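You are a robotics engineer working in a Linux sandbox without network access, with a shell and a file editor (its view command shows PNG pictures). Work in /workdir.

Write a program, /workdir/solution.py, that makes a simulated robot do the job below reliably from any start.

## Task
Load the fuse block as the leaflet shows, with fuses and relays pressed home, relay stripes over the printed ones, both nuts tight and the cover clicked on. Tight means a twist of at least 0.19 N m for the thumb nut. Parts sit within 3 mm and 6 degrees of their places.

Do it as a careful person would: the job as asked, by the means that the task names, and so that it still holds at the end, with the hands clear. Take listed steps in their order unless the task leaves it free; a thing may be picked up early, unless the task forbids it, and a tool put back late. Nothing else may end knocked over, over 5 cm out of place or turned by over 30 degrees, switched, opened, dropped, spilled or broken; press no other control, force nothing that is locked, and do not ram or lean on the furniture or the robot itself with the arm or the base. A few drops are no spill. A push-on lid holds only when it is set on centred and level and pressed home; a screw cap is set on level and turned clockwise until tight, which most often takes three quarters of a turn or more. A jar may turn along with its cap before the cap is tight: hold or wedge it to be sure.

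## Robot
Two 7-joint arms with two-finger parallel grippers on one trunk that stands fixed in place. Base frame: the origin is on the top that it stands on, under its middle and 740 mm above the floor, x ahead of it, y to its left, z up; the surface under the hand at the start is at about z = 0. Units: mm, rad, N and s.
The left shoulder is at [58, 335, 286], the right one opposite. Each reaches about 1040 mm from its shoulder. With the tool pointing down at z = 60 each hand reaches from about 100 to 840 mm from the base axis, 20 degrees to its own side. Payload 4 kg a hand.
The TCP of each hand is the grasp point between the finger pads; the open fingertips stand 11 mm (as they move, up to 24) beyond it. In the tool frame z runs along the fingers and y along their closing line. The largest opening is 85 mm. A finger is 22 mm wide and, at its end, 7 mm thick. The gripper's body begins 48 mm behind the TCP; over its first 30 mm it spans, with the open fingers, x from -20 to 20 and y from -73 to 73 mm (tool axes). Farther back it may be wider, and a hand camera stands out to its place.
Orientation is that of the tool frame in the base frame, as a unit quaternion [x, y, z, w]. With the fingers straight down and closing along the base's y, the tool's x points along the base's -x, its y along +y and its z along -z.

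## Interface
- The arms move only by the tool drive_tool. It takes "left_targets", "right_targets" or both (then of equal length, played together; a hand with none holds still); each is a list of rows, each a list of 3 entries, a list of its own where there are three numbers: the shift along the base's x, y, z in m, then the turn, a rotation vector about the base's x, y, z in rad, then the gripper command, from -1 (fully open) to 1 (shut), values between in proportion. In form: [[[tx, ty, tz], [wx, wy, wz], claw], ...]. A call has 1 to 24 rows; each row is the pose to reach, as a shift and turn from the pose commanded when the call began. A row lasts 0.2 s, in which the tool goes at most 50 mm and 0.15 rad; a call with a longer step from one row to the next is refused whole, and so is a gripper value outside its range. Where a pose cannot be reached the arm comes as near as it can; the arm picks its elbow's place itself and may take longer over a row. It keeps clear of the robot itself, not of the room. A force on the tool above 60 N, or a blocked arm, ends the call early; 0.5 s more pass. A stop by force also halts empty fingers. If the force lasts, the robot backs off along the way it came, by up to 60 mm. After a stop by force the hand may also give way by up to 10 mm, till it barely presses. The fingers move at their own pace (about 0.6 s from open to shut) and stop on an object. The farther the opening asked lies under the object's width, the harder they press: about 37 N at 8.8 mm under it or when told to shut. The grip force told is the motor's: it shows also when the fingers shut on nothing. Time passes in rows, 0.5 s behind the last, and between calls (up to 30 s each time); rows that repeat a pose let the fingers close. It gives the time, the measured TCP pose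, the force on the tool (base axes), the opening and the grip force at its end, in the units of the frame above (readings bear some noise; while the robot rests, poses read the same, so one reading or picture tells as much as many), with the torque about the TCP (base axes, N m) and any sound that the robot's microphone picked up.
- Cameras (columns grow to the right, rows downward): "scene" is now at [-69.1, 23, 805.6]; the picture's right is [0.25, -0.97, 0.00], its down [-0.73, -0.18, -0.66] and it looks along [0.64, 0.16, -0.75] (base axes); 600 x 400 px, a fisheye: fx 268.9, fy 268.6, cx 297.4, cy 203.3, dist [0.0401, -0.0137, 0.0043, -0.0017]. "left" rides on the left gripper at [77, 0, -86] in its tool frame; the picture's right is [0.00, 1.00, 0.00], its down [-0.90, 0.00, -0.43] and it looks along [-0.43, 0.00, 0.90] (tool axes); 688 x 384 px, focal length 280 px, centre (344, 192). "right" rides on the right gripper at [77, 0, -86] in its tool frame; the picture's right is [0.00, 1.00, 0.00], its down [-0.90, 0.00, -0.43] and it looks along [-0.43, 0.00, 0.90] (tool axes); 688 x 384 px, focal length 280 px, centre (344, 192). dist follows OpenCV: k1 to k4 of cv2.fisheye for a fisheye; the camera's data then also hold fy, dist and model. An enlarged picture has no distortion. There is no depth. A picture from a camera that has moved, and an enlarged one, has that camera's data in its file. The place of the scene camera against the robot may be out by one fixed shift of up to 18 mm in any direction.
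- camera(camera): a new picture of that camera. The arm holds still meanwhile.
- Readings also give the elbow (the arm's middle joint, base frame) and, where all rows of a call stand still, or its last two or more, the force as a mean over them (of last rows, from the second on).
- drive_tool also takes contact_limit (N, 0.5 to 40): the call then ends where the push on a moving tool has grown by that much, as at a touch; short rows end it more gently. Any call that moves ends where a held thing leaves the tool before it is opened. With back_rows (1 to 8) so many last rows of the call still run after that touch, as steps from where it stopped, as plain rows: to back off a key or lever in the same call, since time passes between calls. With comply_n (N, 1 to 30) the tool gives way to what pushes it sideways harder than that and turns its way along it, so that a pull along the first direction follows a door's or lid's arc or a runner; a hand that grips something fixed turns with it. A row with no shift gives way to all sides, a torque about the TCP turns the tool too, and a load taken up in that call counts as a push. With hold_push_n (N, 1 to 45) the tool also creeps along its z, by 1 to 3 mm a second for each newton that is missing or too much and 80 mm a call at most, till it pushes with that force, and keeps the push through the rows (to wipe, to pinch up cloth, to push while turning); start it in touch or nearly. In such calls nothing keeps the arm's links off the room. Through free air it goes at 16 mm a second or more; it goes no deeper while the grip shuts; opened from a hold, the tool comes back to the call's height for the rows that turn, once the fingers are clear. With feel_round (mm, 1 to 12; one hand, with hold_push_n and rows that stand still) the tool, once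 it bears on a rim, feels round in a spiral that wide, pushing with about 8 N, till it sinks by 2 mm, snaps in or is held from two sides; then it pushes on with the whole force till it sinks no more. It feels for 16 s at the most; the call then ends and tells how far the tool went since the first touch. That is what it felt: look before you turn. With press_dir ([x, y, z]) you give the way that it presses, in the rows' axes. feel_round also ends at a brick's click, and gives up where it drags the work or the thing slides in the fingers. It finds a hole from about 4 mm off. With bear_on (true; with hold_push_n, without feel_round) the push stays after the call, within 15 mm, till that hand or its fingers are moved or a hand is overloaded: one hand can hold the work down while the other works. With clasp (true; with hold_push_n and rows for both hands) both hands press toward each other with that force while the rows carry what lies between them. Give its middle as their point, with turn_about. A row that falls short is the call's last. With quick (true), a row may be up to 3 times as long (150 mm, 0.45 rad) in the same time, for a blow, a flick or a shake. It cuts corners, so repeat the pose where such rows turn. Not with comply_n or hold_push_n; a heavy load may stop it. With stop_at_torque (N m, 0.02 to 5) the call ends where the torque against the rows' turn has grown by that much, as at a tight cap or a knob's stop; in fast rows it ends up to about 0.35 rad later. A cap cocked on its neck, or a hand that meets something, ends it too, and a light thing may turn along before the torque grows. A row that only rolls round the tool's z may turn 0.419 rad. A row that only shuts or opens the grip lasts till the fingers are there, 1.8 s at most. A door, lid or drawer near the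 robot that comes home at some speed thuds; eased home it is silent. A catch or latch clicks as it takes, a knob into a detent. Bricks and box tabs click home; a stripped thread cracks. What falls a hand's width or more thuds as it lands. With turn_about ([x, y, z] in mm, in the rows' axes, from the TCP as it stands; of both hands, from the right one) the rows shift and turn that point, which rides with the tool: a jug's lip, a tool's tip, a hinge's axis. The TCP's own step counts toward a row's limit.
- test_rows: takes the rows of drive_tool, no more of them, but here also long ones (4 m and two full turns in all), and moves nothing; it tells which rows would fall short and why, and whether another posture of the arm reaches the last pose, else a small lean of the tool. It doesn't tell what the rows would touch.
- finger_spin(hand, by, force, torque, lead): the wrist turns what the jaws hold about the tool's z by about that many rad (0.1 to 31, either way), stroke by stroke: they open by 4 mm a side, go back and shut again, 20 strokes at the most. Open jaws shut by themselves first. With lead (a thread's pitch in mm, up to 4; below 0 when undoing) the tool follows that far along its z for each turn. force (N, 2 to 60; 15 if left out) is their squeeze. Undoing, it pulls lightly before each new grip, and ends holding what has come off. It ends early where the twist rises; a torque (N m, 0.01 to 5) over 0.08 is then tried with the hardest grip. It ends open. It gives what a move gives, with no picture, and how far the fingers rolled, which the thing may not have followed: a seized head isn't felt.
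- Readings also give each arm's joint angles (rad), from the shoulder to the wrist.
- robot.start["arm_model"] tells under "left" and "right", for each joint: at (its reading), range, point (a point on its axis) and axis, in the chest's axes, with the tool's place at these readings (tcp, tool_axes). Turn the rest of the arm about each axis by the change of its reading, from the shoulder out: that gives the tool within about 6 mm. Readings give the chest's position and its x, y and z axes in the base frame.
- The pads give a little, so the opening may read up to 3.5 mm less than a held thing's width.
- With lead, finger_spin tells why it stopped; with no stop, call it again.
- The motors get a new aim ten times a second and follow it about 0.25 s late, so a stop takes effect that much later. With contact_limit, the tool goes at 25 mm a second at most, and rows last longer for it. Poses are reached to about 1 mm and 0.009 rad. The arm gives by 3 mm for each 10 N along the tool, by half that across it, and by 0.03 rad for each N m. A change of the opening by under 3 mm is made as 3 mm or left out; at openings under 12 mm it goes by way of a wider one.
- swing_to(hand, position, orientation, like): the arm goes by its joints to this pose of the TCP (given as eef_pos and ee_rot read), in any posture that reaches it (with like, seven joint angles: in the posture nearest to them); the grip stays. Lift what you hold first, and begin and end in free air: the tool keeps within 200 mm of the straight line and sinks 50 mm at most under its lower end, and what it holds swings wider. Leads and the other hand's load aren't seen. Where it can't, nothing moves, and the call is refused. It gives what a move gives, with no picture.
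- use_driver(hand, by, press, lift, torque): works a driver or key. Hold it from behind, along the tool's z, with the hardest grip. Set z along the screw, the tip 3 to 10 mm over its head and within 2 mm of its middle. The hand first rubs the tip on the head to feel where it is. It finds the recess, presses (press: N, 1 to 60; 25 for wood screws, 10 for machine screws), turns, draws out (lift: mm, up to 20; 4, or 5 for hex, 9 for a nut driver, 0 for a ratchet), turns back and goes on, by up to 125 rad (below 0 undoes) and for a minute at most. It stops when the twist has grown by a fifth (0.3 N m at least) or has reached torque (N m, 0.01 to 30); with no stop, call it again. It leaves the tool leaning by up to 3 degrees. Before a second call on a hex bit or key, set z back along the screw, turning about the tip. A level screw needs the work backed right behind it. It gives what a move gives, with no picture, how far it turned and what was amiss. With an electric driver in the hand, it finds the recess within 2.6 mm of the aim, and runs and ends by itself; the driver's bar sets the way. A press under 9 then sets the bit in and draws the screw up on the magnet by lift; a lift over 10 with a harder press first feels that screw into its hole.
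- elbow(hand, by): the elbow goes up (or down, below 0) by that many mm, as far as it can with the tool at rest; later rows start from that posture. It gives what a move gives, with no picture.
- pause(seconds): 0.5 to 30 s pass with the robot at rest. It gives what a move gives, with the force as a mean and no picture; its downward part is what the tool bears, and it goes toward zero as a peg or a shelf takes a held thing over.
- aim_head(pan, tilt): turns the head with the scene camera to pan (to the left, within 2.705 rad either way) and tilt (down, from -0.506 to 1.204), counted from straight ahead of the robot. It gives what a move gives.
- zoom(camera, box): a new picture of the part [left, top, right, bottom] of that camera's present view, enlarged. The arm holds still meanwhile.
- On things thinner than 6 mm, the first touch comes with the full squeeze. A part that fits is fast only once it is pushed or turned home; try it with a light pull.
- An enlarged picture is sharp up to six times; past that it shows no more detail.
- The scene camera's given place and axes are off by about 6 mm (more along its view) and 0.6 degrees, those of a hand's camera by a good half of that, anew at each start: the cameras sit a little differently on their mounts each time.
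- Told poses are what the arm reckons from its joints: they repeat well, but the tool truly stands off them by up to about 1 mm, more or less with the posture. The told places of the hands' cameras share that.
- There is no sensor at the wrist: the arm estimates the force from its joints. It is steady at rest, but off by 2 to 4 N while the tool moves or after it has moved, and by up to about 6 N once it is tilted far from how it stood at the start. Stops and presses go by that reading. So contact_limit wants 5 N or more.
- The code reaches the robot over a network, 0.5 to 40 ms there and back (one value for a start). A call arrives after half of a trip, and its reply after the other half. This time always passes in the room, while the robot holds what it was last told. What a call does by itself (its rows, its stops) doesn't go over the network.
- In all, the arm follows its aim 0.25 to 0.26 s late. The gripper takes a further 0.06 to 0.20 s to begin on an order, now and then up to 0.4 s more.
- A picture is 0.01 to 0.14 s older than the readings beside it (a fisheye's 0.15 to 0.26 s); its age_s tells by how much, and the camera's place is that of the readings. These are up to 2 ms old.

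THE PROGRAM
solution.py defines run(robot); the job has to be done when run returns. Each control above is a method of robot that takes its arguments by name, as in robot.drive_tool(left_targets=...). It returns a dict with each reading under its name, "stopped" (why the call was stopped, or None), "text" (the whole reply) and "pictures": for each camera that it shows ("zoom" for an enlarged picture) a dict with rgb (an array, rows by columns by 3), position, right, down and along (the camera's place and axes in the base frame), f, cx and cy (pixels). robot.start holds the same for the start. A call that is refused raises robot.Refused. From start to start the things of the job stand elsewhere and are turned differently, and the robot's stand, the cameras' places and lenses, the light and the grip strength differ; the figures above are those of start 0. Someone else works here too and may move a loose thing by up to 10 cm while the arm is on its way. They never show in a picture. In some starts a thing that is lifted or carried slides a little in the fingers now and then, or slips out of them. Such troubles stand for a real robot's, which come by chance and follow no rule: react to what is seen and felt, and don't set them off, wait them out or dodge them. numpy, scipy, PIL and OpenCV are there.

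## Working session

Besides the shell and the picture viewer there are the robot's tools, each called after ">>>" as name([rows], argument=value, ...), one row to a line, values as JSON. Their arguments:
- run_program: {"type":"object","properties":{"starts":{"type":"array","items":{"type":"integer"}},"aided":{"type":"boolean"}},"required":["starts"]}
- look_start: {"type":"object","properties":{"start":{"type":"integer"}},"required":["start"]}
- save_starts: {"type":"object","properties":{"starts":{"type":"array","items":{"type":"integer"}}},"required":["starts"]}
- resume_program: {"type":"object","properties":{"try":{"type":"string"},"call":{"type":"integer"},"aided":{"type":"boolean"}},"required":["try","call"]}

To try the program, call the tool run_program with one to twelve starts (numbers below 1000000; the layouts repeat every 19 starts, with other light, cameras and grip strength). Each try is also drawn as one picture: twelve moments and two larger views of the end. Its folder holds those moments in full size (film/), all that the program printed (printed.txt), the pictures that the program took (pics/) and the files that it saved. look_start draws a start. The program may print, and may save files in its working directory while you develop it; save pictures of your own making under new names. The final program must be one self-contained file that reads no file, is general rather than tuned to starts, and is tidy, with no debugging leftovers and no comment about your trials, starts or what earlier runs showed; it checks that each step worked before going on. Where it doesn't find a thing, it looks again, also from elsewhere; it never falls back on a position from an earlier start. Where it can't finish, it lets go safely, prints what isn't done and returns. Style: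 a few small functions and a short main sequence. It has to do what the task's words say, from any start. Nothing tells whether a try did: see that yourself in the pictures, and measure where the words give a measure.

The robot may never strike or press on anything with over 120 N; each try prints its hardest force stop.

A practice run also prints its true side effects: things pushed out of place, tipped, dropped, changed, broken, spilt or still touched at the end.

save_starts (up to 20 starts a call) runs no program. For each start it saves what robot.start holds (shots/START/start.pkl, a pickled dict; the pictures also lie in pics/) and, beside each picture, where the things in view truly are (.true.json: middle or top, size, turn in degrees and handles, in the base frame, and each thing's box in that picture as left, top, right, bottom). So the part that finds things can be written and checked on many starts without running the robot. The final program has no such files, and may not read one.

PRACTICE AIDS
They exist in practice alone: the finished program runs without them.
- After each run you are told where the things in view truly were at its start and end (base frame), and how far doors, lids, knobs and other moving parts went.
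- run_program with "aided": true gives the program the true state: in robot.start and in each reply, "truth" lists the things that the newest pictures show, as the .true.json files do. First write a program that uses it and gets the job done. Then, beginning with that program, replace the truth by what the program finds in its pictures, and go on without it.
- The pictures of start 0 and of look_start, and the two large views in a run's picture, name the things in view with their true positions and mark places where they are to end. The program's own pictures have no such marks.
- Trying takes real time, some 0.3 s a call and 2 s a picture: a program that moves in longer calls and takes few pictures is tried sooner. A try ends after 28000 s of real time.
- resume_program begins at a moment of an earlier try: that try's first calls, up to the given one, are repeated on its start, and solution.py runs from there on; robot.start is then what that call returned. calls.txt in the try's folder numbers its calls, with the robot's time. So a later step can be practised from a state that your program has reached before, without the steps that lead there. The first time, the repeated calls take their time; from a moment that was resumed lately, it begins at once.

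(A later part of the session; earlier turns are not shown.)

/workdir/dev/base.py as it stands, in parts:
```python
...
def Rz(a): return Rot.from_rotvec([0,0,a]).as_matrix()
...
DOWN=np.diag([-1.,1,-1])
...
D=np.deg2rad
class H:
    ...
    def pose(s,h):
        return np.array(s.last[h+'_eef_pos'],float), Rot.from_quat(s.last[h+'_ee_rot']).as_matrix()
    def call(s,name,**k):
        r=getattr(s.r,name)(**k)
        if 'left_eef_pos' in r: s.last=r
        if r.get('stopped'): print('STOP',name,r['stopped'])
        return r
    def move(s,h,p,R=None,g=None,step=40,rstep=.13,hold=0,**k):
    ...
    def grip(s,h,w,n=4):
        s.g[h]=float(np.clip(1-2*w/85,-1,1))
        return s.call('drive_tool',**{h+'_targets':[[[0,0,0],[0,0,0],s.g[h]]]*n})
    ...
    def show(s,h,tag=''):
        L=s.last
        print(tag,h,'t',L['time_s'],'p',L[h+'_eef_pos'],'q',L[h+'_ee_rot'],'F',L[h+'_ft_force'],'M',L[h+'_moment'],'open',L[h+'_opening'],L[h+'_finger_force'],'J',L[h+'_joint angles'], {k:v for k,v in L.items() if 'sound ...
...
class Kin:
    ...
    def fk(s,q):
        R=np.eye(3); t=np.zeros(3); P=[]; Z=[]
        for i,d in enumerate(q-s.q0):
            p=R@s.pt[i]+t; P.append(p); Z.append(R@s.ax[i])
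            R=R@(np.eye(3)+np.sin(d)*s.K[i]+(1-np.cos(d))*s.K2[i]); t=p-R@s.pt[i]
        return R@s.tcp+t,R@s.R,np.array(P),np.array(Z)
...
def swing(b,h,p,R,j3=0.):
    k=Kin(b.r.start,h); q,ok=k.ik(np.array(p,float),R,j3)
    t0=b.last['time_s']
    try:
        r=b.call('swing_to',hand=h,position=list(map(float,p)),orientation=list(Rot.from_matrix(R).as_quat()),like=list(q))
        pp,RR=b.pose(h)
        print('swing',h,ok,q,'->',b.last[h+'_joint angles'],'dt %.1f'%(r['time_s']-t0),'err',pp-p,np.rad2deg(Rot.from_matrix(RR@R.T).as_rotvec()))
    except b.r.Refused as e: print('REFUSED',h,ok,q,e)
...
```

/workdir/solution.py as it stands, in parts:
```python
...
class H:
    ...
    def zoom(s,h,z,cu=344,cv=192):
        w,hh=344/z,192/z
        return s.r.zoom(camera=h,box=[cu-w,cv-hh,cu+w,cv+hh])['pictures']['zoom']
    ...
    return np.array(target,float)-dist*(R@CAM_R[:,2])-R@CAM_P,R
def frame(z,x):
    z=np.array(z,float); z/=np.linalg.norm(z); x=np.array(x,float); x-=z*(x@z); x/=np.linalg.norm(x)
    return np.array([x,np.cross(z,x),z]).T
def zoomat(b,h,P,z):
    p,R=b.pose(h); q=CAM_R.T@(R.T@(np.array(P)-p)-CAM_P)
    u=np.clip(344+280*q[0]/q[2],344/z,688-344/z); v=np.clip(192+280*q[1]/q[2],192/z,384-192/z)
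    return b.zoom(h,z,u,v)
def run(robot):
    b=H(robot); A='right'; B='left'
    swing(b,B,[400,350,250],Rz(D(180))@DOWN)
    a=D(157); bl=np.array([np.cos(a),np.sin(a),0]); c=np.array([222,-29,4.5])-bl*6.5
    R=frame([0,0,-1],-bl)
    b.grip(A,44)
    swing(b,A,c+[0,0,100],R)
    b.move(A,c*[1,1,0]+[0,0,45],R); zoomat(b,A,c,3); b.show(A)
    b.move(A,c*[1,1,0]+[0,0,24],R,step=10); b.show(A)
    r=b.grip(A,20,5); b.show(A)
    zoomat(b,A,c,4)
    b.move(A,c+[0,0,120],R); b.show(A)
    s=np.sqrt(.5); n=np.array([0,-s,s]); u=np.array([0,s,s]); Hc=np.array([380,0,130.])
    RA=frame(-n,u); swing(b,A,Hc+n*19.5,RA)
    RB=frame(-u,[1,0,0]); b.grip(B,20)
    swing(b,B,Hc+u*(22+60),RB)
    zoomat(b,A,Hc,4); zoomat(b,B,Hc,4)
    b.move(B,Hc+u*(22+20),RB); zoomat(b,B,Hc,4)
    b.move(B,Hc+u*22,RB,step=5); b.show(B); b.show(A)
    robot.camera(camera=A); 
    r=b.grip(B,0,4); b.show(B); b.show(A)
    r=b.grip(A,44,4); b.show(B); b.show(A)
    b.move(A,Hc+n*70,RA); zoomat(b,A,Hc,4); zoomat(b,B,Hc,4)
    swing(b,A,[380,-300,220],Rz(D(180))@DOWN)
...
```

View /workdir/pics/m.png

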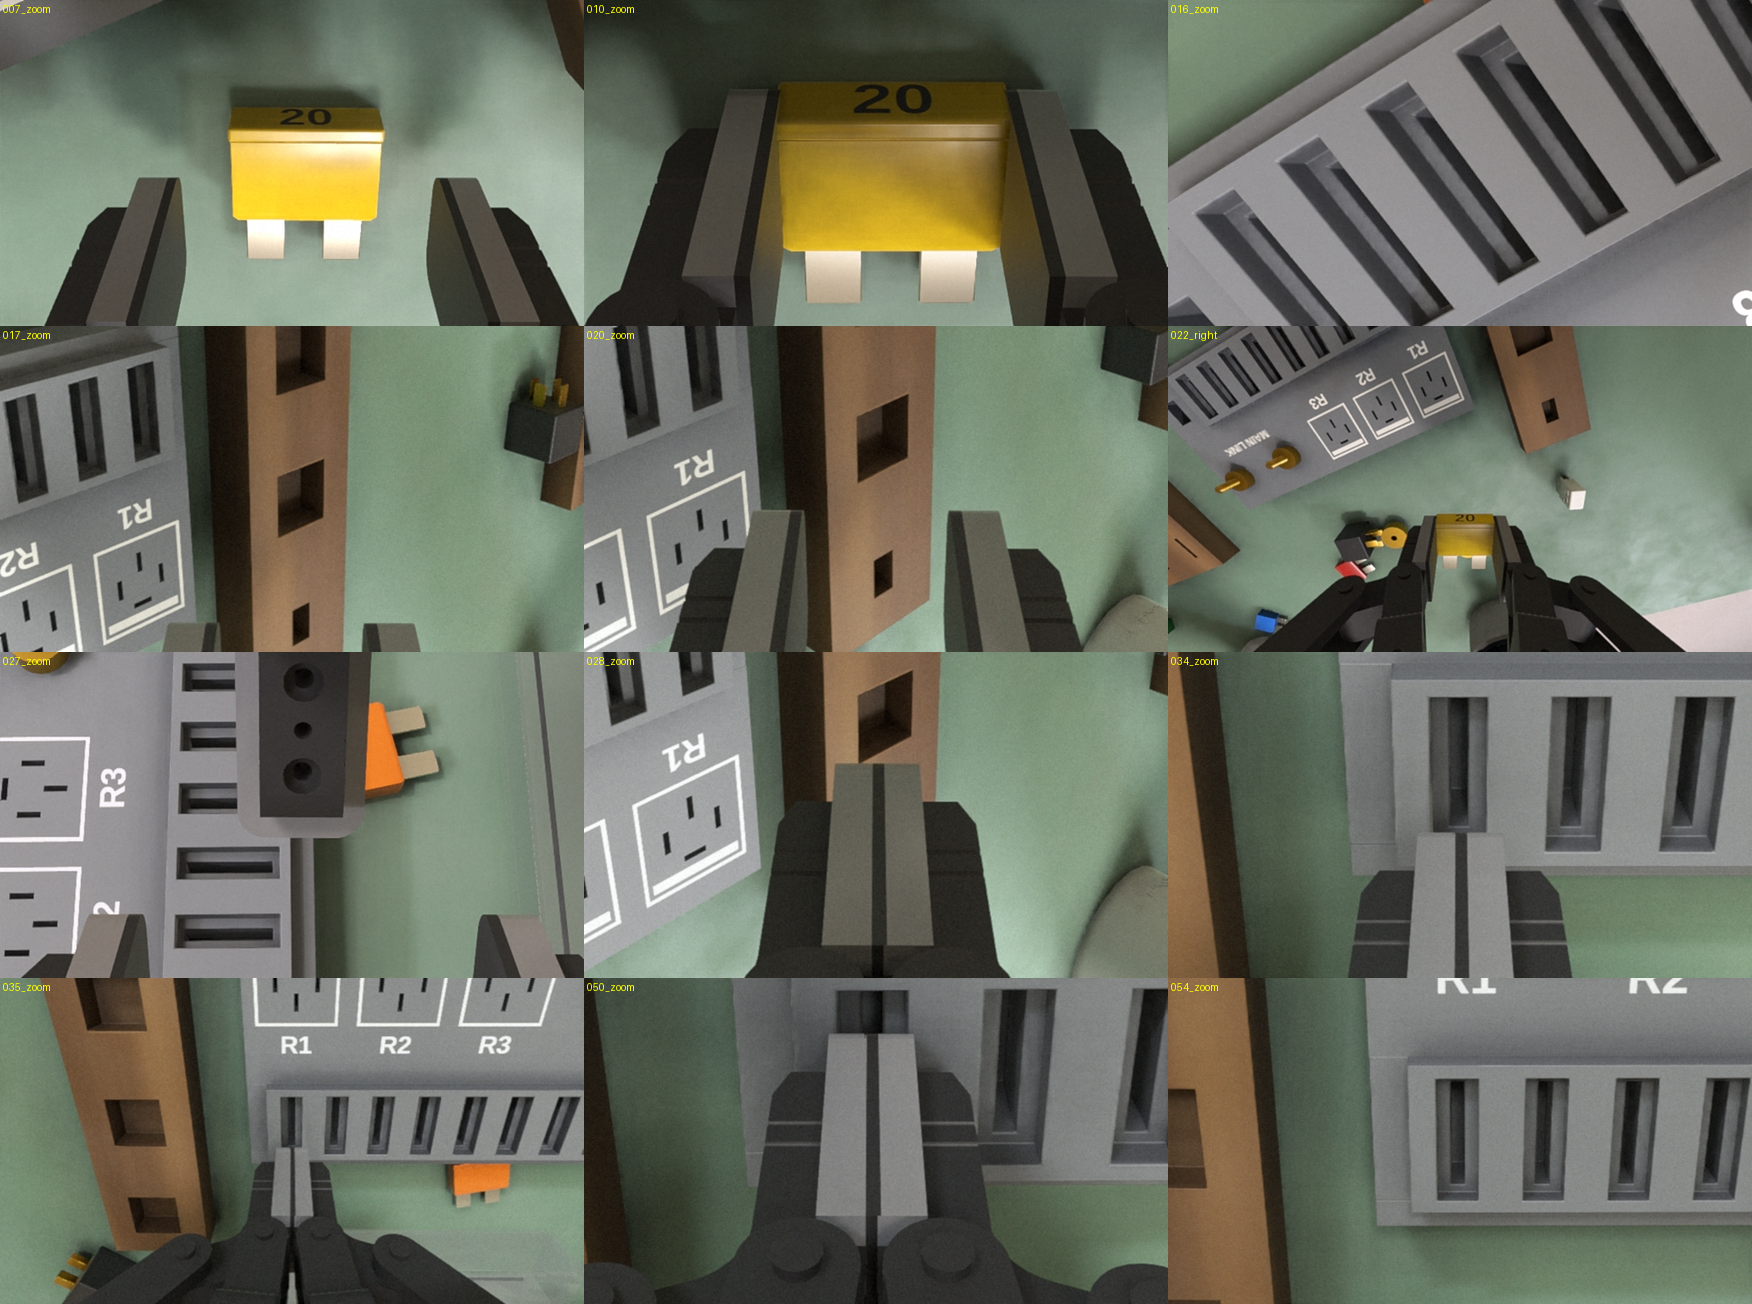

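```bash
cd /workdir; cat > dev/e4.py <<'E'
def goq(b,h,q,tag=''):
    k=Kin(b.r.start,h); p,R,_,_=k.fk(np.array(q)); t0=b.last['time_s']
    q0=np.array(b.last[h+'_joint angles']); path=np.array([k.fk(q0+(q-q0)*t)[0] for t in np.linspace(0,1,11)])
    try:
        b.call('swing_to',hand=h,position=list(p),orientation=list(Rot.from_matrix(R).as_quat()),like=list(q))
        print(tag,'ok dt %.1f'%(b.last['time_s']-t0),np.array(b.last[h+'_joint angles'])-q,'z',path[:,2].round())
    except b.r.Refused as e: print(tag,'REFUSED',e,'z',path[:,2].round())
def run(robot):
    b=H(robot); h='right'
    swing(b,'left',[400,350,250],Rz(D(180))@DOWN)
    q0=np.array([1.07,.3,0,2.14,0,.7,-1.43]); q1=np.array([0.29,0.52,0.,2.21,-1.43,0.75,2.55])
    goq(b,h,q0); goq(b,h,q1,'direct'); goq(b,h,q0); goq(b,h,np.r_[q0[:6],2.55],'j7'); goq(b,h,q1,'rest')
    goq(b,h,q0); goq(b,h,(q0+q1)/2,'half'); goq(b,h,q1,'half2')
    swing(b,h,[350,-40,120],Rz(D(180))@DOWN)
    def rel(d,n=1,hold=0,**k):
        rows=[[list(np.array(d)*(i+1)/n/1000),[0,0,0],-1] for i in range(n)]; rows+=[rows[-1]]*hold
        b.call('drive_tool',right_targets=rows,**k); p,R=b.pose(h)
        rel.c=rel.c+d
        print(d,n,hold,k,'err',p-rel.c,np.rad2deg(Rot.from_matrix(R@(Rz(D(180))@DOWN).T).as_rotvec()),b.last['right_ft_force'])
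    rel.c=np.array([350,-40,120.])
    for i in range(2): rel([0,0,0],2)
    for i in range(5): rel([0,0,-2])
    for i in range(4): rel([0,0,-2],6)
    for i in range(4): rel([.3,0,0],1)
    for i in range(4): rel([0,.3,0],1)
    for i in range(3): rel([0,0,-10],1)
    for i in range(3): rel([0,0,10],1,6)
    for i in range(3): rel([0,0,-10],10,0,contact_limit=10)
    for i in range(3): rel([0,0,0],4)
E
cat dev/base.py dev/e4.py > solution.py
```

```text
(no output)
```

>>> run_program(starts=[0])

```text
start 0: the program ran to its end; ended at 133 s after 41 calls; force stops 0; side effects: none; picture: runs/009_start0/film.png
truly, at the start (base frame, mm): fuse block middle [329.0, 52.0, 23.0], turned 91.0 degrees; main fuse link middle [446.0, -267.0, 8.0], turned 30.0 degrees; fuse puller middle [177.0, -112.0, 19.0], turned 72.0 degrees; yellow fuse middle [222.0, -29.0, 5.0], turned 156.0 degrees; red fuse middle [65.0, 109.0, 5.0], turned 162.0 degrees; green fuse middle [186.0, 418.0, 5.0], turned -39.0 degrees; blue fuse middle [389.0, 447.0, 5.0], turned 63.0 degrees; yellow fuse middle [463.0, 266.0, 5.0], turned -34.0 degrees; orange fuse middle [407.0, 65.0, 5.0], turned 13.0 degrees; green fuse middle [438.0, 171.0, 5.0], turned -6.0 degrees; red fuse middle [163.0, 125.0, 5.0], turned -83.0 degrees; blue fuse middle [126.0, 280.0, 5.0], turned 42.0 degrees; relay middle [289.0, -298.0, 14.0], turned -2.0 degrees; relay middle [480.0, -164.0, 14.0], turned -128.0 degrees; relay middle [199.0, 91.0, 14.0], turned -101.0 degrees; thumb nut middle [149.0, -5.0, 7.0], turned 159.0 degrees
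truly, at the end (base frame, mm): fuse block middle [329.0, 52.0, 23.0], turned 91.0 degrees; main fuse link middle [446.0, -267.0, 8.0], turned 30.0 degrees; fuse puller middle [177.0, -112.0, 19.0], turned 72.0 degrees; yellow fuse middle [222.0, -29.0, 5.0], turned 156.0 degrees; red fuse middle [65.0, 109.0, 5.0], turned 162.0 degrees; blue fuse middle [389.0, 447.0, 5.0], turned 63.0 degrees; yellow fuse middle [463.0, 266.0, 5.0], turned -34.0 degrees; orange fuse middle [407.0, 65.0, 5.0], turned 13.0 degrees; green fuse middle [438.0, 171.0, 5.0], turned -6.0 degrees; red fuse middle [163.0, 125.0, 5.0], turned -83.0 degrees; blue fuse middle [126.0, 280.0, 5.0], turned 42.0 degrees; relay middle [289.0, -298.0, 14.0], turned -2.0 degrees; relay middle [480.0, -164.0, 14.0], turned -128.0 degrees; relay middle [199.0, 91.0, 14.0], turned -101.0 degrees; thumb nut middle [149.0, -5.0, 7.0], turned 159.0 degrees; thumb nut middle [189.0, 60.0, 7.0], turned -172.0 degrees
 1.904, -0.005, 0.759, -0.775] dt 10.2 err [-0.2  0.1  0. ] [-0.23  0.11  0.11]
[0, 0, 0] 2 0 {} err [-0.2 -0.1 -0.1] [-0.23  0.11  0.11] [0.0, -1.1, 1.8]
[0, 0, 0] 2 0 {} err [-0.2 -0.1  0. ] [-0.23  0.11  0.11] [0.4, -1.0, 1.9]
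[0, 0, -2] 1 0 {} err [-0.2  0.  -0.1] [-0.23  0.11  0.11] [0.5, -0.7, 2.0]
[0, 0, -2] 1 0 {} err [-0.3 -0.1 -0.4] [-0.23  0.11  0.11] [0.9, -1.0, 2.5]
[0, 0, -2] 1 0 {} err [-0.4 -0.1 -0.5] [-0.23  0.11  0.11] [0.4, -0.6, 2.9]
[0, 0, -2] 1 0 {} err [-0.5 -0.3 -0.6] [-0.23  0.11  0.11] [0.5, -0.6, 2.6]
[0, 0, -2] 1 0 {} err [0.1 0.2 0.3] [-0.23  0.11  0.11] [0.6, -0.4, 2.3]
[0, 0, -2] 6 0 {} err [-0.1  0.2 -0.1] [-0.23  0.11  0.11] [0.9, -0.5, 1.6]
[0, 0, -2] 6 0 {} err [-0.1  0.   0. ] [-0.23  0.11  0.11] [1.2, -1.2, 1.6]
[0, 0, -2] 6 0 {} err [-0.2  0.  -0.3] [-0.23  0.11  0.11] [1.4, -1.2, 2.0]
[0, 0, -2] 6 0 {} err [-0.2  0.  -0.4] [-0.23  0.11  0.11] [0.7, -1.4, 2.7]
[0.3, 0, 0] 1 0 {} err [-0.4  0.  -0.3] [-0.23  0.11  0.11] [0.8, -1.4, 2.4]
[0.3, 0, 0] 1 0 {} err [ 0.4  0.4 -0.2] [-0.23  0.11  0.11] [0.5, -1.1, 2.2]
[0.3, 0, 0] 1 0 {} err [-0.1  0.4 -0.3] [-0.23  0.11  0.11] [0.4, -1.1, 2.3]
[0.3, 0, 0] 1 0 {} err [-0.3  0.4 -0.2] [-0.23  0.11  0.11] [0.4, -1.0, 2.1]
[0, 0.3, 0] 1 0 {} err [-0.3  0.1 -0.3] [-0.23  0.11  0.11] [0.5, -1.3, 2.3]
[0, 0.3, 0] 1 0 {} err [-0.3 -0.2 -0.3] [-0.23  0.11  0.11] [0.5, -1.1, 2.3]
[0, 0.3, 0] 1 0 {} err [-0.3 -0.5 -0.3] [-0.23  0.11  0.11] [0.4, -1.2, 2.5]
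[0, 0.3, 0] 1 0 {} err [-0.2 -0.2 -0.4] [-0.23  0.11  0.11] [0.1, -1.0, 2.1]
[0, 0, -10] 1 0 {} err [0.5 0.4 0.1] [-0.23  0.11  0.11] [0.9, -1.4, 1.6]
[0, 0, -10] 1 0 {} err [-0.5 -0.2 -0.2] [-0.23  0.11  0.11] [0.3, -1.2, 0.2]
[0, 0, -10] 1 0 {} err [-0.3  0.3 -0.1] [-0.23  0.11  0.11] [0.4, 0.0, 0.8]
[0, 0, 10] 1 6 {} err [-0.3  0.   0.3] [-0.23  0.11  0.11] [0.4, -0.7, 0.1]
[0, 0, 10] 1 6 {} err [-0.   0.1 -0.3] [-0.23  0.11  0.11] [-0.2, -1.1, 1.1]
[0, 0, 10] 1 6 {} err [ 0.4 -0.1 -0.2] [-0.23  0.11  0.11] [1.1, -2.0, 1.1]
[0, 0, -10] 10 0 {'contact_limit': 10} err [ 0.2  0.3 -0.1] [-0.23  0.11  0.11] [1.3, -2.1, 0.8]
[0, 0, -10] 10 0 {'contact_limit': 10} err [-0.3  0.3  0.2] [-0.23  0.11  0.11] [0.2, -0.8, 1.3]
[0, 0, -10] 10 0 {'contact_limit': 10} err [ 0.3 -0.3 -0.1] [-0.23  0.11  0.11] [0.7, -0.6, 0.0]
[0, 0, 0] 4 0 {} err [ 0.2 -0.2  0.1] [-0.23  0.11  0.11] [0.9, -0.6, 0.1]
[0, 0, 0] 4 0 {} err [ 0.2 -0.2  0. ] [-0.23  0.11  0.11] [0.8, -0.7, -0.2]
[0, 0, 0] 4 0 {} err [ 0.2 -0.2  0. ] [-0.23  0.11  0.11] [0.9, -0.4, 0.1]
```

```bash
cd /workdir; R=$(ls -d runs/* | tail -1); cat $R/printed.txt | cut -c1-200 | head -30
```

```text
swing left True [-0.06  0.14  0.    1.9   0.    1.1   0.06] -> [-0.112, 0.145, -0.054, 1.897, 0.009, 1.098, 0.058] dt 7.7 err [0.3 0.1 0.2] [-0.   -0.11 -0.23]
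 ok dt 11.8 [ 0.01 -0.    0.01  0.   -0.   -0.    0.  ] z [244. 230. 217. 204. 192. 181. 171. 162. 153. 145. 138.]
direct ok dt 12.1 [-0.03  0.   -0.04  0.    0.01 -0.02 -0.  ] z [138. 131. 127. 125. 125. 126. 129. 133. 137. 140. 144.]
 ok dt 12.2 [-0.01  0.   -0.01 -0.    0.    0.    0.  ] z [143. 140. 136. 133. 129. 126. 125. 124. 127. 131. 138.]
j7 ok dt 12.2 [ 0.   -0.    0.01  0.   -0.01 -0.    0.  ] z [138. 138. 138. 138. 138. 138. 138. 138. 138. 138. 138.]
rest ok dt 4.7 [-0.01 -0.   -0.01 -0.    0.01 -0.01 -0.01] z [138. 131. 127. 125. 125. 126. 129. 133. 137. 140. 144.]
 ok dt 12.1 [-0.01  0.    0.   -0.   -0.01  0.    0.01] z [144. 141. 137. 133. 130. 127. 125. 125. 127. 131. 138.]
half ok dt 6.4 [-0.04 -0.   -0.06  0.    0.03 -0.02 -0.03] z [139. 135. 132. 129. 127. 126. 125. 125. 125. 126. 126.]
half2 ok dt 6.5 [-0.02  0.   -0.02  0.    0.   -0.01 -0.  ] z [127. 128. 129. 131. 133. 135. 137. 139. 141. 142. 144.]
swing right True [ 0.78  0.48  0.    1.91  0.    0.75 -0.78] -> [0.791, 0.482, 0.01, 1.904, -0.005, 0.759, -0.775] dt 10.2 err [-0.2  0.1  0. ] [-0.23  0.11  0.11]
[0, 0, 0] 2 0 {} err [-0.2 -0.1 -0.1] [-0.23  0.11  0.11] [0.0, -1.1, 1.8]
[0, 0, 0] 2 0 {} err [-0.2 -0.1  0. ] [-0.23  0.11  0.11] [0.4, -1.0, 1.9]
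[0, 0, -2] 1 0 {} err [-0.2  0.  -0.1] [-0.23  0.11  0.11] [0.5, -0.7, 2.0]
[0, 0, -2] 1 0 {} err [-0.3 -0.1 -0.4] [-0.23  0.11  0.11] [0.9, -1.0, 2.5]
[0, 0, -2] 1 0 {} err [-0.4 -0.1 -0.5] [-0.23  0.11  0.11] [0.4, -0.6, 2.9]
[0, 0, -2] 1 0 {} err [-0.5 -0.3 -0.6] [-0.23  0.11  0.11] [0.5, -0.6, 2.6]
[0, 0, -2] 1 0 {} err [0.1 0.2 0.3] [-0.23  0.11  0.11] [0.6, -0.4, 2.3]
[0, 0, -2] 6 0 {} err [-0.1  0.2 -0.1] [-0.23  0.11  0.11] [0.9, -0.5, 1.6]
[0, 0, -2] 6 0 {} err [-0.1  0.   0. ] [-0.23  0.11  0.11] [1.2, -1.2, 1.6]
[0, 0, -2] 6 0 {} err [-0.2  0.  -0.3] [-0.23  0.11  0.11] [1.4, -1.2, 2.0]
[0, 0, -2] 6 0 {} err [-0.2  0.  -0.4] [-0.23  0.11  0.11] [0.7, -1.4, 2.7]
[0.3, 0, 0] 1 0 {} err [-0.4  0.  -0.3] [-0.23  0.11  0.11] [0.8, -1.4, 2.4]
[0.3, 0, 0] 1 0 {} err [ 0.4  0.4 -0.2] [-0.23  0.11  0.11] [0.5, -1.1, 2.2]
[0.3, 0, 0] 1 0 {} err [-0.1  0.4 -0.3] [-0.23  0.11  0.11] [0.4, -1.1, 2.3]
[0.3, 0, 0] 1 0 {} err [-0.3  0.4 -0.2] [-0.23  0.11  0.11] [0.4, -1.0, 2.1]
[0, 0.3, 0] 1 0 {} err [-0.3  0.1 -0.3] [-0.23  0.11  0.11] [0.5, -1.3, 2.3]
[0, 0.3, 0] 1 0 {} err [-0.3 -0.2 -0.3] [-0.23  0.11  0.11] [0.5, -1.1, 2.3]
[0, 0.3, 0] 1 0 {} err [-0.3 -0.5 -0.3] [-0.23  0.11  0.11] [0.4, -1.2, 2.5]
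[0, 0.3, 0] 1 0 {} err [-0.2 -0.2 -0.4] [-0.23  0.11  0.11] [0.1, -1.0, 2.1]
[0, 0, -10] 1 0 {} err [0.5 0.4 0.1] [-0.23  0.11  0.11] [0.9, -1.4, 1.6]
```

```bash
cd /workdir; python3 - <<'E'
s=open('dev/e4.py').read()
s=s[:s.index('def run')]
s+='''
def frame(z,x):
    z=np.array(z,float); z/=np.linalg.norm(z); x=np.array(x,float); x-=z*(x@z); x/=np.linalg.norm(x)
    return np.array([x,np.cross(z,x),z]).T
def run(robot):
    b=H(robot); h=A='right'
    swing(b,'left',[400,350,250],Rz(D(180))@DOWN)
    swing(b,h,[350,-40,120],Rz(D(180))@DOWN)
    for ax in range(3):
        out=[]
        for i in range(16):
            d=np.zeros(3); d[ax]=.15e-3
            b.call('drive_tool',right_targets=[[list(d),[0,0,0],-1]]); out.append(' '.join('%.1f'%v for v in b.pose(h)[0]-[350,-40,120]))
        print(ax,' | '.join(out))
    for ax in range(3):
        out=[]
        for i in range(14):
            d=np.zeros(3); d[ax]=.002
            b.call('drive_tool',right_targets=[[[0,0,0],list(d),-1]]); out.append(' '.join('%.0f'%v for v in 1000*Rot.from_matrix(b.pose(h)[1]@(Rz(D(180))@DOWN).T).as_rotvec()))
        print('r',ax,' | '.join(out),b.pose(h)[0])
    a=D(157); bl=np.array([np.cos(a),np.sin(a),0]); c=np.array([222,-29,4.5])-bl*6.5
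    R=frame([0,0,-1],-bl)
    b.grip(A,44)
    swing(b,A,c+[0,0,100],R)
    b.move(A,c*[1,1,0]+[0,0,24],R,step=20); b.grip(A,20,5); b.move(A,c+[0,0,120],R)
    q0=np.array(b.last['right_joint angles']); q1=np.array([0.29,0.52,0.,2.21,-1.43,0.75,2.55])
    goq(b,h,q1,'direct'); goq(b,h,q0); goq(b,h,np.r_[q0[:6],2.55],'j7'); goq(b,h,q1,'rest')
    q2=q0+[0,-.2,0,0,0,.2,0]
    goq(b,h,q0); goq(b,h,q2,'up'); goq(b,h,q1,'from up'); b.show(h)
'''
open('dev/e5.py','w').write(s)
E
cat dev/base.py dev/e5.py > solution.py
```

```text
(no output)
```

>>> run_program(starts=[0])

```text
start 0: the program ran to its end; ended at 109 s after 104 calls; force stops 0; side effects: blade fuse is still touched; picture: runs/010_start0/film.png
truly, at the start (base frame, mm): fuse block middle [329.0, 52.0, 23.0], turned 91.0 degrees; main fuse link middle [446.0, -267.0, 8.0], turned 30.0 degrees; fuse puller middle [177.0, -112.0, 19.0], turned 72.0 degrees; yellow fuse middle [222.0, -29.0, 5.0], turned 156.0 degrees; red fuse middle [65.0, 109.0, 5.0], turned 162.0 degrees; green fuse middle [186.0, 418.0, 5.0], turned -39.0 degrees; blue fuse middle [389.0, 447.0, 5.0], turned 63.0 degrees; yellow fuse middle [463.0, 266.0, 5.0], turned -34.0 degrees; orange fuse middle [407.0, 65.0, 5.0], turned 13.0 degrees; green fuse middle [438.0, 171.0, 5.0], turned -6.0 degrees; red fuse middle [163.0, 125.0, 5.0], turned -83.0 degrees; blue fuse middle [126.0, 280.0, 5.0], turned 42.0 degrees; relay middle [289.0, -298.0, 14.0], turned -2.0 degrees; relay middle [480.0, -164.0, 14.0], turned -128.0 degrees; relay middle [199.0, 91.0, 14.0], turned -101.0 degrees; thumb nut middle [149.0, -5.0, 7.0], turned 159.0 degrees
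truly, at the end (base frame, mm): fuse block middle [329.0, 52.0, 23.0], turned 91.0 degrees; main fuse link middle [446.0, -267.0, 8.0], turned 30.0 degrees; fuse puller middle [177.0, -112.0, 19.0], turned 72.0 degrees; yellow fuse middle [382.0, -6.0, 126.0], turned -90.0 degrees; red fuse middle [65.0, 109.0, 5.0], turned 162.0 degrees; blue fuse middle [389.0, 447.0, 5.0], turned 63.0 degrees; yellow fuse middle [463.0, 266.0, 5.0], turned -34.0 degrees; orange fuse middle [407.0, 65.0, 5.0], turned 13.0 degrees; green fuse middle [438.0, 171.0, 5.0], turned -6.0 degrees; red fuse middle [163.0, 125.0, 5.0], turned -83.0 degrees; blue fuse middle [126.0, 280.0, 5.0], turned 42.0 degrees; relay middle [289.0, -298.0, 14.0], turned -2.0 degrees; relay middle [480.0, -164.0, 14.0], turned -128.0 degrees; relay middle [199.0, 91.0, 14.0], turned -101.0 degrees; thumb nut middle [149.0, -5.0, 7.0], turned 159.0 degrees; thumb nut middle [189.0, 60.0, 7.0], turned -172.0 degrees
ight True [ 0.78  0.48  0.    1.91  0.    0.75 -0.78] -> [0.791, 0.483, 0.014, 1.904, -0.014, 0.756, -0.763] dt 9.9 err [ 0.5  0.1 -0.5] [0.   0.11 0.23]
0 0.5 0.1 -0.3 | 0.5 0.1 -0.3 | 0.5 0.1 -0.3 | 0.5 0.1 -0.3 | 0.5 0.1 -0.3 | 0.5 0.1 -0.3 | 0.5 0.1 -0.3 | 0.5 0.1 -0.3 | 0.5 0.1 -0.3 | 0.5 0.1 -0.3 | 0.5 0.1 -0.3 | 1.4 0.5 -0.3 | 1.3 0.4 -0.4 | 1.3 0.5 -0.3 | 1.3 0.5 -0.4 | 1.3 0.5 -0.4
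1 1.3 0.5 -0.4 | 1.3 0.5 -0.4 | 1.3 0.5 -0.4 | 1.3 0.5 -0.4 | 1.3 0.5 -0.4 | 1.3 0.5 -0.4 | 1.3 0.5 -0.4 | 1.3 0.5 -0.4 | 1.3 0.5 -0.4 | 1.3 0.5 -0.4 | 1.3 0.5 -0.4 | 1.3 0.5 -0.4 | 1.1 1.5 -0.3 | 1.1 1.4 -0.3 | 1.2 1.4 -0.3 | 1.1 1.4 -0.3
2 1.1 1.4 -0.3 | 1.2 1.4 -0.3 | 1.4 1.5 0.8 | 1.4 1.4 0.7 | 1.3 1.4 0.7 | 1.3 1.4 0.7 | 1.3 1.4 0.7 | 1.3 1.4 0.7 | 1.3 1.4 0.7 | 1.3 1.4 0.7 | 1.4 1.4 0.7 | 1.3 1.4 0.7 | 1.8 1.5 1.2 | 1.7 1.6 1.2 | 1.7 1.6 1.2 | 1.7 1.6 1.2
r 0 0 2 4 | 0 2 4 | 0 2 4 | 8 6 -4 | 8 6 -4 | 8 6 -4 | 8 6 -4 | 18 -0 -4 | 16 -0 -4 | 16 -0 -4 | 16 -0 -4 | 24 4 -4 | 24 2 -4 | 24 2 -4 [351.5 -38.5 121.8]
r 1 24 2 -4 | 24 2 -4 | 24 2 -4 | 24 2 -4 | 22 10 -4 | 22 10 -4 | 22 10 -4 | 22 10 -4 | 26 20 -2 | 26 18 -4 | 26 18 -4 | 26 18 -4 | 24 26 -4 | 24 26 -4 [351.4 -38.4 121.9]
r 2 24 26 -4 | 24 26 6 | 24 26 4 | 24 26 4 | 24 26 4 | 24 26 4 | 24 26 14 | 24 26 14 | 24 26 14 | 24 26 14 | 24 26 22 | 24 26 22 | 24 26 22 | 24 26 22 [351.5 -38.3 121.9]
swing right True [ 1.05  0.4   0.    2.14  0.    0.6  -1.46] -> [1.058, 0.401, 0.009, 2.136, -0.01, 0.606, -1.438] dt 2.9 err [ 0.22 -0.36  0.3 ] [-0.07  0.25  0.16]
direct REFUSED it found no way there; nothing moved z [126. 120. 116. 115. 116. 119. 123. 127. 133. 138. 144.]
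 ok dt 0.8 [-0.    0.   -0.   -0.    0.    0.01  0.  ] z [126. 126. 126. 126. 126. 126. 126. 126. 126. 126. 126.]
j7 ok dt 12.1 [-0.04  0.   -0.04 -0.    0.02  0.   -0.02] z [126. 126. 126. 126. 126. 126. 126. 126. 126. 126. 126.]
rest ok dt 4.8 [-0.02  0.   -0.02 -0.    0.01 -0.01 -0.  ] z [126. 120. 116. 115. 116. 119. 123. 128. 133. 139. 144.]
 REFUSED it found no way there; nothing moved z [143. 138. 132. 127. 122. 118. 116. 115. 116. 120. 126.]
up REFUSED it found no way there; nothing moved z [143. 149. 153. 155. 157. 159. 162. 165. 171. 179. 191.]
from up ok dt 0.7 [-0.02  0.   -0.02 -0.    0.01 -0.01 -0.  ] z [143. 143. 143. 143. 143. 143. 143. 144. 144. 144. 144.]
 right t 109.0 p [381.7, -14.9, 143.7] q [0.653, 0.654, 0.27, -0.27] F [2.1, -1.1, -0.6] M [0.11, 0.02, 0.21] open 30.1 31.3 J [0.274, 0.522, -0.017, 2.206, -1.419, 0.745, 2.545] {}
```

```bash
cd /workdir; R=$(ls -d runs/* | tail -1); cat $R/printed.txt | cut -c1-330 | head -8
```

```text
swing left True [-0.06  0.14  0.    1.9   0.    1.1   0.06] -> [-0.098, 0.147, -0.044, 1.894, 0.01, 1.103, 0.049] dt 7.7 err [ 0.4 -0.3  0.3] [0.23 0.11 0.  ]
swing right True [ 0.78  0.48  0.    1.91  0.    0.75 -0.78] -> [0.791, 0.483, 0.014, 1.904, -0.014, 0.756, -0.763] dt 9.9 err [ 0.5  0.1 -0.5] [0.   0.11 0.23]
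0 0.5 0.1 -0.3 | 0.5 0.1 -0.3 | 0.5 0.1 -0.3 | 0.5 0.1 -0.3 | 0.5 0.1 -0.3 | 0.5 0.1 -0.3 | 0.5 0.1 -0.3 | 0.5 0.1 -0.3 | 0.5 0.1 -0.3 | 0.5 0.1 -0.3 | 0.5 0.1 -0.3 | 1.4 0.5 -0.3 | 1.3 0.4 -0.4 | 1.3 0.5 -0.3 | 1.3 0.5 -0.4 | 1.3 0.5 -0.4
1 1.3 0.5 -0.4 | 1.3 0.5 -0.4 | 1.3 0.5 -0.4 | 1.3 0.5 -0.4 | 1.3 0.5 -0.4 | 1.3 0.5 -0.4 | 1.3 0.5 -0.4 | 1.3 0.5 -0.4 | 1.3 0.5 -0.4 | 1.3 0.5 -0.4 | 1.3 0.5 -0.4 | 1.3 0.5 -0.4 | 1.1 1.5 -0.3 | 1.1 1.4 -0.3 | 1.2 1.4 -0.3 | 1.1 1.4 -0.3
2 1.1 1.4 -0.3 | 1.2 1.4 -0.3 | 1.4 1.5 0.8 | 1.4 1.4 0.7 | 1.3 1.4 0.7 | 1.3 1.4 0.7 | 1.3 1.4 0.7 | 1.3 1.4 0.7 | 1.3 1.4 0.7 | 1.3 1.4 0.7 | 1.4 1.4 0.7 | 1.3 1.4 0.7 | 1.8 1.5 1.2 | 1.7 1.6 1.2 | 1.7 1.6 1.2 | 1.7 1.6 1.2
r 0 0 2 4 | 0 2 4 | 0 2 4 | 8 6 -4 | 8 6 -4 | 8 6 -4 | 8 6 -4 | 18 -0 -4 | 16 -0 -4 | 16 -0 -4 | 16 -0 -4 | 24 4 -4 | 24 2 -4 | 24 2 -4 [351.5 -38.5 121.8]
r 1 24 2 -4 | 24 2 -4 | 24 2 -4 | 24 2 -4 | 22 10 -4 | 22 10 -4 | 22 10 -4 | 22 10 -4 | 26 20 -2 | 26 18 -4 | 26 18 -4 | 26 18 -4 | 24 26 -4 | 24 26 -4 [351.4 -38.4 121.9]
r 2 24 26 -4 | 24 26 6 | 24 26 4 | 24 26 4 | 24 26 4 | 24 26 4 | 24 26 14 | 24 26 14 | 24 26 14 | 24 26 14 | 24 26 22 | 24 26 22 | 24 26 22 | 24 26 22 [351.5 -38.3 121.9]
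```

```bash
mkdir -p /workdir/src; cd /workdir; cat > src/10_geometry.py <<'E'
"""Load the fuse block as its leaflet shows.

The head camera finds the parts; the hand cameras, calibrated on the block, measure them by
fitting their outlines. Fuses and relays lie on their sides, so one hand picks each up and
passes it to the other, which plugs it in from above. Lengths are in mm; poses are 4 x 4.
"""
from collections import namedtuple
from itertools import product

import cv2
import numpy as np
from scipy.spatial import ConvexHull
from scipy.spatial.transform import Rotation

DEG = np.pi / 180
X, Y, Z = np.eye(3)


class Trouble(Exception):
    """A step did not work out."""


# ---------------------------------------------------------------- poses

def shift(x=0.0, y=0.0, z=0.0):
    pose = np.eye(4)
    pose[:3, 3] = x, y, z
    return pose


def turn(vector):
    pose = np.eye(4)
    pose[:3, :3] = cv2.Rodrigues(np.asarray(vector, float))[0]
    return pose


def frame(origin, z, x):
    """The pose at origin with this z axis and an x axis as near to x as can be."""
    z = unit(z)
    x = unit(x - z * np.dot(x, z))
    pose = shift(*origin)
    pose[:3, :3] = np.column_stack([x, np.cross(z, x), z])
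    return pose


def inverse(pose):
    return np.linalg.inv(pose)


def place(pose, points):
    return np.asarray(points, float) @ pose[:3, :3].T + pose[:3, 3]


def unit(v):
    v = np.asarray(v, float)
    return v / np.maximum(np.linalg.norm(v, axis=-1, keepdims=True), 1e-9)


def length(v):
    return np.linalg.norm(v, axis=-1)


def heading(angle):
    return np.array([np.cos(angle), np.sin(angle), 0.0])


def rotation_between(a, b):
    return Rotation.from_matrix(b[:3, :3] @ a[:3, :3].T).as_rotvec()


def gap(a, b):
    """Distance and angle between two poses."""
    return length(b[:3, 3] - a[:3, 3]), length(rotation_between(a, b))


def nudged(pose, move, rotation=(0, 0, 0)):
    """The pose shifted, and turned about its own origin, in base axes."""
    result = turn(rotation) @ pose
    result[:3, 3] = pose[:3, 3] + move
    return result


def blend(a, b, share):
    return nudged(a, share * (b[:3, 3] - a[:3, 3]), share * rotation_between(a, b))


E
cat > src/30_camera.py <<'E'
# ---------------------------------------------------------------- pictures

class View:
    """One pinhole picture with its camera's pose."""

    def __init__(self, picture, correction=np.eye(4)):
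        self.told = frame(picture["position"], picture["along"], np.array(picture["right"]))
        self.pose = self.told @ correction
        self.f, self.centre = picture["f"], np.array([picture["cx"], picture["cy"]]) - 0.5
        self.rgb = cv2.GaussianBlur(picture["rgb"].astype(np.float32), (0, 0), 0.8)
        self.size = np.array(self.rgb.shape[1::-1])

    @property
    def eye(self):
        return self.pose[:3, 3]

    def local(self, points):
        return (np.asarray(points, float) - self.eye) @ self.pose[:3, :3]

    def project(self, points):
        q = self.local(points)
        return q[..., :2] / np.maximum(q[..., 2:], 1.0) * self.f + self.centre

    def ray(self, pixel):
        return unit(self.pose[:3, :3] @ np.append((pixel - self.centre) / self.f, 1.0))

    def on_level(self, pixel, z):
        ray = self.ray(pixel)
        return self.eye + ray * (z - self.eye[2]) / ray[2]

    def inside(self, pixels, margin=0):
        return ((pixels >= margin) & (pixels <= self.size - 1 - margin)).all(-1)

    def top_view(self, grid, z, image=None):
        """The picture laid out on a map of the level z, and where it covers that map."""
        pixels = self.project(grid.points(z))
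        return sample(self.rgb if image is None else image, pixels), self.inside(pixels)


class Grid:
    """A map of the table: rows run along y, columns along x."""

    def __init__(self, low, high, cell):
        self.low, self.cell = np.array(low[:2], float), cell
        self.shape = tuple(np.round((np.array(high[:2]) - self.low) / cell).astype(int)[::-1])

    def points(self, z):
        rows, columns = np.indices(self.shape)
        return np.dstack([self.low[0] + columns * self.cell, self.low[1] + rows * self.cell,
                          np.full(self.shape, float(z))])

    def point(self, pixel, z=0.0):
        return np.append(self.low + np.asarray(pixel) * self.cell, z)

    def pixels(self, points):
        return (np.asarray(points)[..., :2] - self.low) / self.cell

    def read(self, image, points):
        cells = np.clip(np.round(self.pixels(points)).astype(int), 0, np.array(self.shape[::-1]) - 1)
        return image[cells[..., 1], cells[..., 0]]


def sample(image, pixels):
    return cv2.remap(image, pixels.astype(np.float32), None, cv2.INTER_LINEAR,
                     borderMode=cv2.BORDER_REPLICATE)


E
cat > src/50_arm.py <<'E'
# ---------------------------------------------------------------- arms

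CAMERA = frame((77, 0, -86), (-0.43, 0, 0.903), Y)    # in the tool frame
PICTURE, FOCAL = np.array([688.0, 384.0]), 280.0
WRIST = 310.0                                         # from the wrist joint to the TCP


def fingertip(opening):
    """How far the fingertips stand beyond the TCP."""
    return np.sqrt(57.15 ** 2 - (opening / 2 - 4.9) ** 2) - 32.6


def hand_balls(opening):
    """Balls (x, y, z, radius) that fill the hand behind its pads, in the tool frame."""
    half, tip = opening / 2, fingertip(opening)
    links = [(0, s * y, z, r) for s in (1, -1) for y, z, r in (
        (half + 8, tip - 42, 14), (half * 0.7 + 26, tip - 56, 14), (half * 0.3 + 46, -62, 15))]
    body = [(0, 0, z, r) for z, r in ((-72, 30), (-105, 42), (-150, 44), (-200, 46), (-255, 48),
                                      (-WRIST, 55))]
    fittings = [(83, 0, -98, 21), (-43, 0, -108, 26), (60, 25, -162, 27), (60, -25, -162, 27)]
    return np.array(links + body + fittings, float)


def rod_distance(points, a, b):
    along = np.clip((points - a) @ (b - a) / np.dot(b - a, b - a), 0, 1)
    return length(points - a - along[:, None] * (b - a))


class Kinematics:
    """Forward and inverse kinematics of one arm, from the robot's own arm model."""

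    def __init__(self, start, name):
        model = start["arm_model"][name]
        chest = frame(start["chest position"], start["chest axes"][2], np.array(start["chest axes"][0]))
        self.zero, self.range = np.array(model["at"]), np.array(model["range"])
        self.points = place(chest, model["point"])
        self.axes = unit(np.array(model["axis"]) @ chest[:3, :3].T)
        self.tool = chest @ frame(model["tcp"], model["tool_axes"][2], np.array(model["tool_axes"][0]))
        self.foot = self.points[0] * (1, 1, 0)

    def forward(self, joints):
        """The tool's pose, and each joint's point and axis."""
        chain, points, axes = np.eye(4), [], []
        for point, axis, angle in zip(self.points, self.axes, joints - self.zero):
            points.append(chain[:3, :3] @ point + chain[:3, 3])
            axes.append(chain[:3, :3] @ axis)
            link = turn(axis * angle)
            link[:3, 3] = point - link[:3, :3] @ point
            chain = chain @ link
        return chain @ self.tool, np.array(points), np.array(axes)

    def solve(self, pose, swivel=0.0, seed=None):
        """Joint angles for a tool pose with the third joint at swivel, or None."""
        out = pose[:3, 3] - WRIST * pose[:3, 2] - self.foot
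        if not 250 < length(out - (0, 0, self.points[1, 2])) < 722:
            return None
        azimuth = self.axes[0, 2] * np.arctan2(out[1], out[0])
        joints = np.array([azimuth + swivel, 0.5, swivel, 1.7, 0, 1, 0] if seed is None else seed, float)
        free = [0, 1, 3, 4, 5, 6]
        for _ in range(30):
            tool, points, axes = self.forward(joints)
            error = np.append((pose[:3, 3] - tool[:3, 3]) / 300, rotation_between(tool, pose))
            if np.abs(error).max() < 5e-4:
                return self.within_range(joints)
            jacobian = np.vstack([np.cross(axes, tool[:3, 3] - points).T / 300, axes.T])[:, free]
            step = jacobian.T @ np.linalg.solve(jacobian @ jacobian.T + 1e-3 * np.eye(6), error)
            joints[free] += step * min(1, 0.6 / np.abs(step).max())
        return None

    def within_range(self, joints):
        if joints[5] < 0:
            joints = joints * (1, 1, 1, 1, 1, -1, 1) + (0, 0, 0, 0, np.pi, 0, np.pi)
        joints = (joints + np.pi) % (2 * np.pi) - np.pi
        fits = (joints > self.range[:, 0] + 0.04).all() and (joints < self.range[:, 1] - 0.04).all()
        return joints if fits and joints[5] > 0.15 else None


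class Arm:
    """Moves one hand and takes its pictures."""

    def __init__(self, robot, name, readings):
        self.robot, self.name, self.readings = robot, name, readings
        self.side = 1 if name == "left" else -1
        self.kinematics = Kinematics(robot.start, name)
        self.aim, self.width, self.correction = self.pose, 85.0, np.eye(4)

    def reading(self, key):
        return np.array(self.readings[f"{self.name}_{key}"], float)

    @property
    def pose(self):
        return shift(*self.reading("eef_pos")) @ turn(Rotation.from_quat(self.reading("ee_rot")).as_rotvec())

    @property
    def joints(self):
        return self.reading("joint angles")

    @property
    def opening(self):
        return float(self.reading("opening"))

    def call(self, control, **arguments):
        reply = getattr(self.robot, control)(**arguments)
        self.readings.update(reply)
        return reply

    def play(self, poses, **options):
        """Runs through the poses, a row each. Gives the reply of the last call."""
        claw = float(np.clip(1 - self.width / 42.5, -1, 1))
        for first in range(0, len(poses), 24):
            part = poses[first:first + 24]
            rows = [[((pose - self.aim)[:3, 3] / 1000).round(4).tolist(),
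                     rotation_between(self.aim, pose).tolist(), claw] for pose in part]
            reply = self.call("drive_tool", **{self.name + "_targets": rows}, **options)
            distance, angle = gap(part[-1], self.pose)
            if reply["stopped"] or "hold_push_n" in options or distance > 12 or angle > 0.08:
                self.aim = self.pose
                break
            unloaded = length(self.reading("ft_force")) < 6 and gap(self.aim, part[-1])[0] > 1
            self.aim = blend(part[-1], self.pose, 0.3 if unloaded else 0)
        return reply

    def line(self, target, step=30.0, rest=0, **options):
        """A straight move."""
        distance, angle = gap(self.aim, target)
        count = int(max(distance / step, angle / 0.12)) + 1
        poses = [blend(self.aim, target, (i + 1) / count) for i in range(count)]
        return self.play(poses + [target] * rest, **options)

    def follow(self, path):
        """A move along a path of joint angles, ending in its last posture."""
        poses = [self.kinematics.forward(joints)[0] for joints in path]
        rows, last = [], self.aim
        for pose, later in zip(poses[1:], poses[2:] + [None]):
            if later is None or gap(last, later)[0] > 45 or gap(last, later)[1] > 0.14:
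                rows.append(pose)
                last = pose
        self.play(rows)
        if np.abs(self.joints - path[-1]).max() > 0.2 or gap(self.pose, poses[-1])[0] > 12:
            self.swing(poses[-1], path[-1])

    def swing(self, pose, joints):
        try:
            self.call("swing_to", hand=self.name, position=pose[:3, 3].tolist(), like=joints.tolist(),
                      orientation=Rotation.from_matrix(pose[:3, :3]).as_quat().tolist())
        except self.robot.Refused:
            return
        self.aim = self.pose

    def grip(self, width):
        """Sets the fingers and gives the opening that they come to."""
        self.width = width
        self.play([self.aim] * 3)
        return self.opening

    def look(self, point, span):
        """An enlarged picture about the point, some span mm high."""
        q = place(inverse(self.pose @ CAMERA), point)
        half = PICTURE / 2 / np.clip(PICTURE[1] * q[2] / FOCAL / span, 1.0, 6.0)
        middle = np.clip(PICTURE / 2 + FOCAL * q[:2] / q[2], half, PICTURE - half)
        reply = self.robot.zoom(camera=self.name, box=np.append(middle - half, middle + half).tolist())
        return View(reply["pictures"]["zoom"], self.correction)


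def joint_path(start, end):
    count = int(np.abs(end - start).max() / 0.015) + 2
    return np.linspace(start, end, count)


def viewpoint(target, distance, azimuth, slant):
    """The tool pose whose camera looks at the target from that side, slant off the vertical."""
    back = heading(azimuth) * np.sin(slant) + Z * np.cos(slant)
    return frame(target + distance * back, -back, np.cross(heading(azimuth), Z)) @ inverse(CAMERA)


E
cat > dev/collect.py <<'E'
import json
def run(robot):
    rd=dict(robot.start); arms=[Arm(robot,n,rd) for n in ('left','right')]
    def go(a,T):
        q=a.kinematics.solve(T)
        if q is None: return False
        a.follow(joint_path(a.joints,q)); a.line(T)
        print(a.name,'%.1f'%rd['time_s'],np.round(a.joints-q,2),np.round(gap(a.pose,T),3)); return True
    def park(a): go(a,frame((300,a.side*560,320),-Z,heading(a.side*-.5)))
    for a in arms: park(a)
    r=robot.aim_head(pan=0,tilt=1.1)
    pic=robot.camera(camera='scene')['pictures']['scene']; T=frame(pic['position'],pic['along'],np.array(pic['right']))
    for y0,y1 in ((-30,600),(-600,30)):
        q=place(inverse(T),[(x,y,0) for x in (-20,300,660) for y in (y0,y1)])
        uv=unit(q[:,:2])*np.arctan2(length(q[:,:2]),q[:,2])[:,None]*pic['f']+(pic['cx'],pic['cy'])
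        r=robot.zoom(camera='scene',box=np.append(uv.min(0),uv.max(0)).tolist())
    truth=r['truth']; json.dump(truth,open('truth.json','w'))
    b=truth[0]; c=np.array(b['centre'])*[1,1,0]+[0,0,20]; log=[]
    def best(a,c,d,az0,sl):
        for k in (0,1,-1,2,-2,3,-3,4,-4,5,-5,6):
            T=viewpoint(c,d,az0+k*.4,sl)
            if a.kinematics.solve(T) is not None: return T
    for a in arms:
        az=np.arctan2(*(c-a.kinematics.foot)[1::-1])
        for da,sl in ((-2,25),(0,25),(2,25),(1,5)):
            T=best(a,c,250,az+da,sl*DEG)
            if T is not None and go(a,T): a.look(c,190); log.append((a.name,'block',c.tolist(),a.pose.tolist()))
        seen=set()
        for t in truth[1:]:
            c2=np.array(t['centre'],float)
            if (c2[1]>0)!=(a.side>0) or (t['name'] in seen and t['name']!='relay' and t['tilt']>80) or length((c2-a.kinematics.foot)[:2])<200: continue
            seen.add(t['name'])
            T=best(a,c2,230,np.arctan2(*(c2-a.kinematics.foot)[1::-1])+2.2,5*DEG)
            if T is not None and go(a,T): a.look(c2,130); log.append((a.name,t['name'],c2.tolist(),a.pose.tolist()))
        if a.side>0:
            c2=np.array([480,b['centre'][1]*.7,25]); T=best(a,c2,260,2.0,10*DEG)
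            if T is not None and go(a,T): a.look(c2,220); log.append((a.name,'cover',c2.tolist(),a.pose.tolist()))
        park(a)
    json.dump(log,open('log.json','w'))
E
cat src/10_geometry.py src/30_camera.py src/50_arm.py dev/collect.py > solution.py
```

```text
(no output)
```

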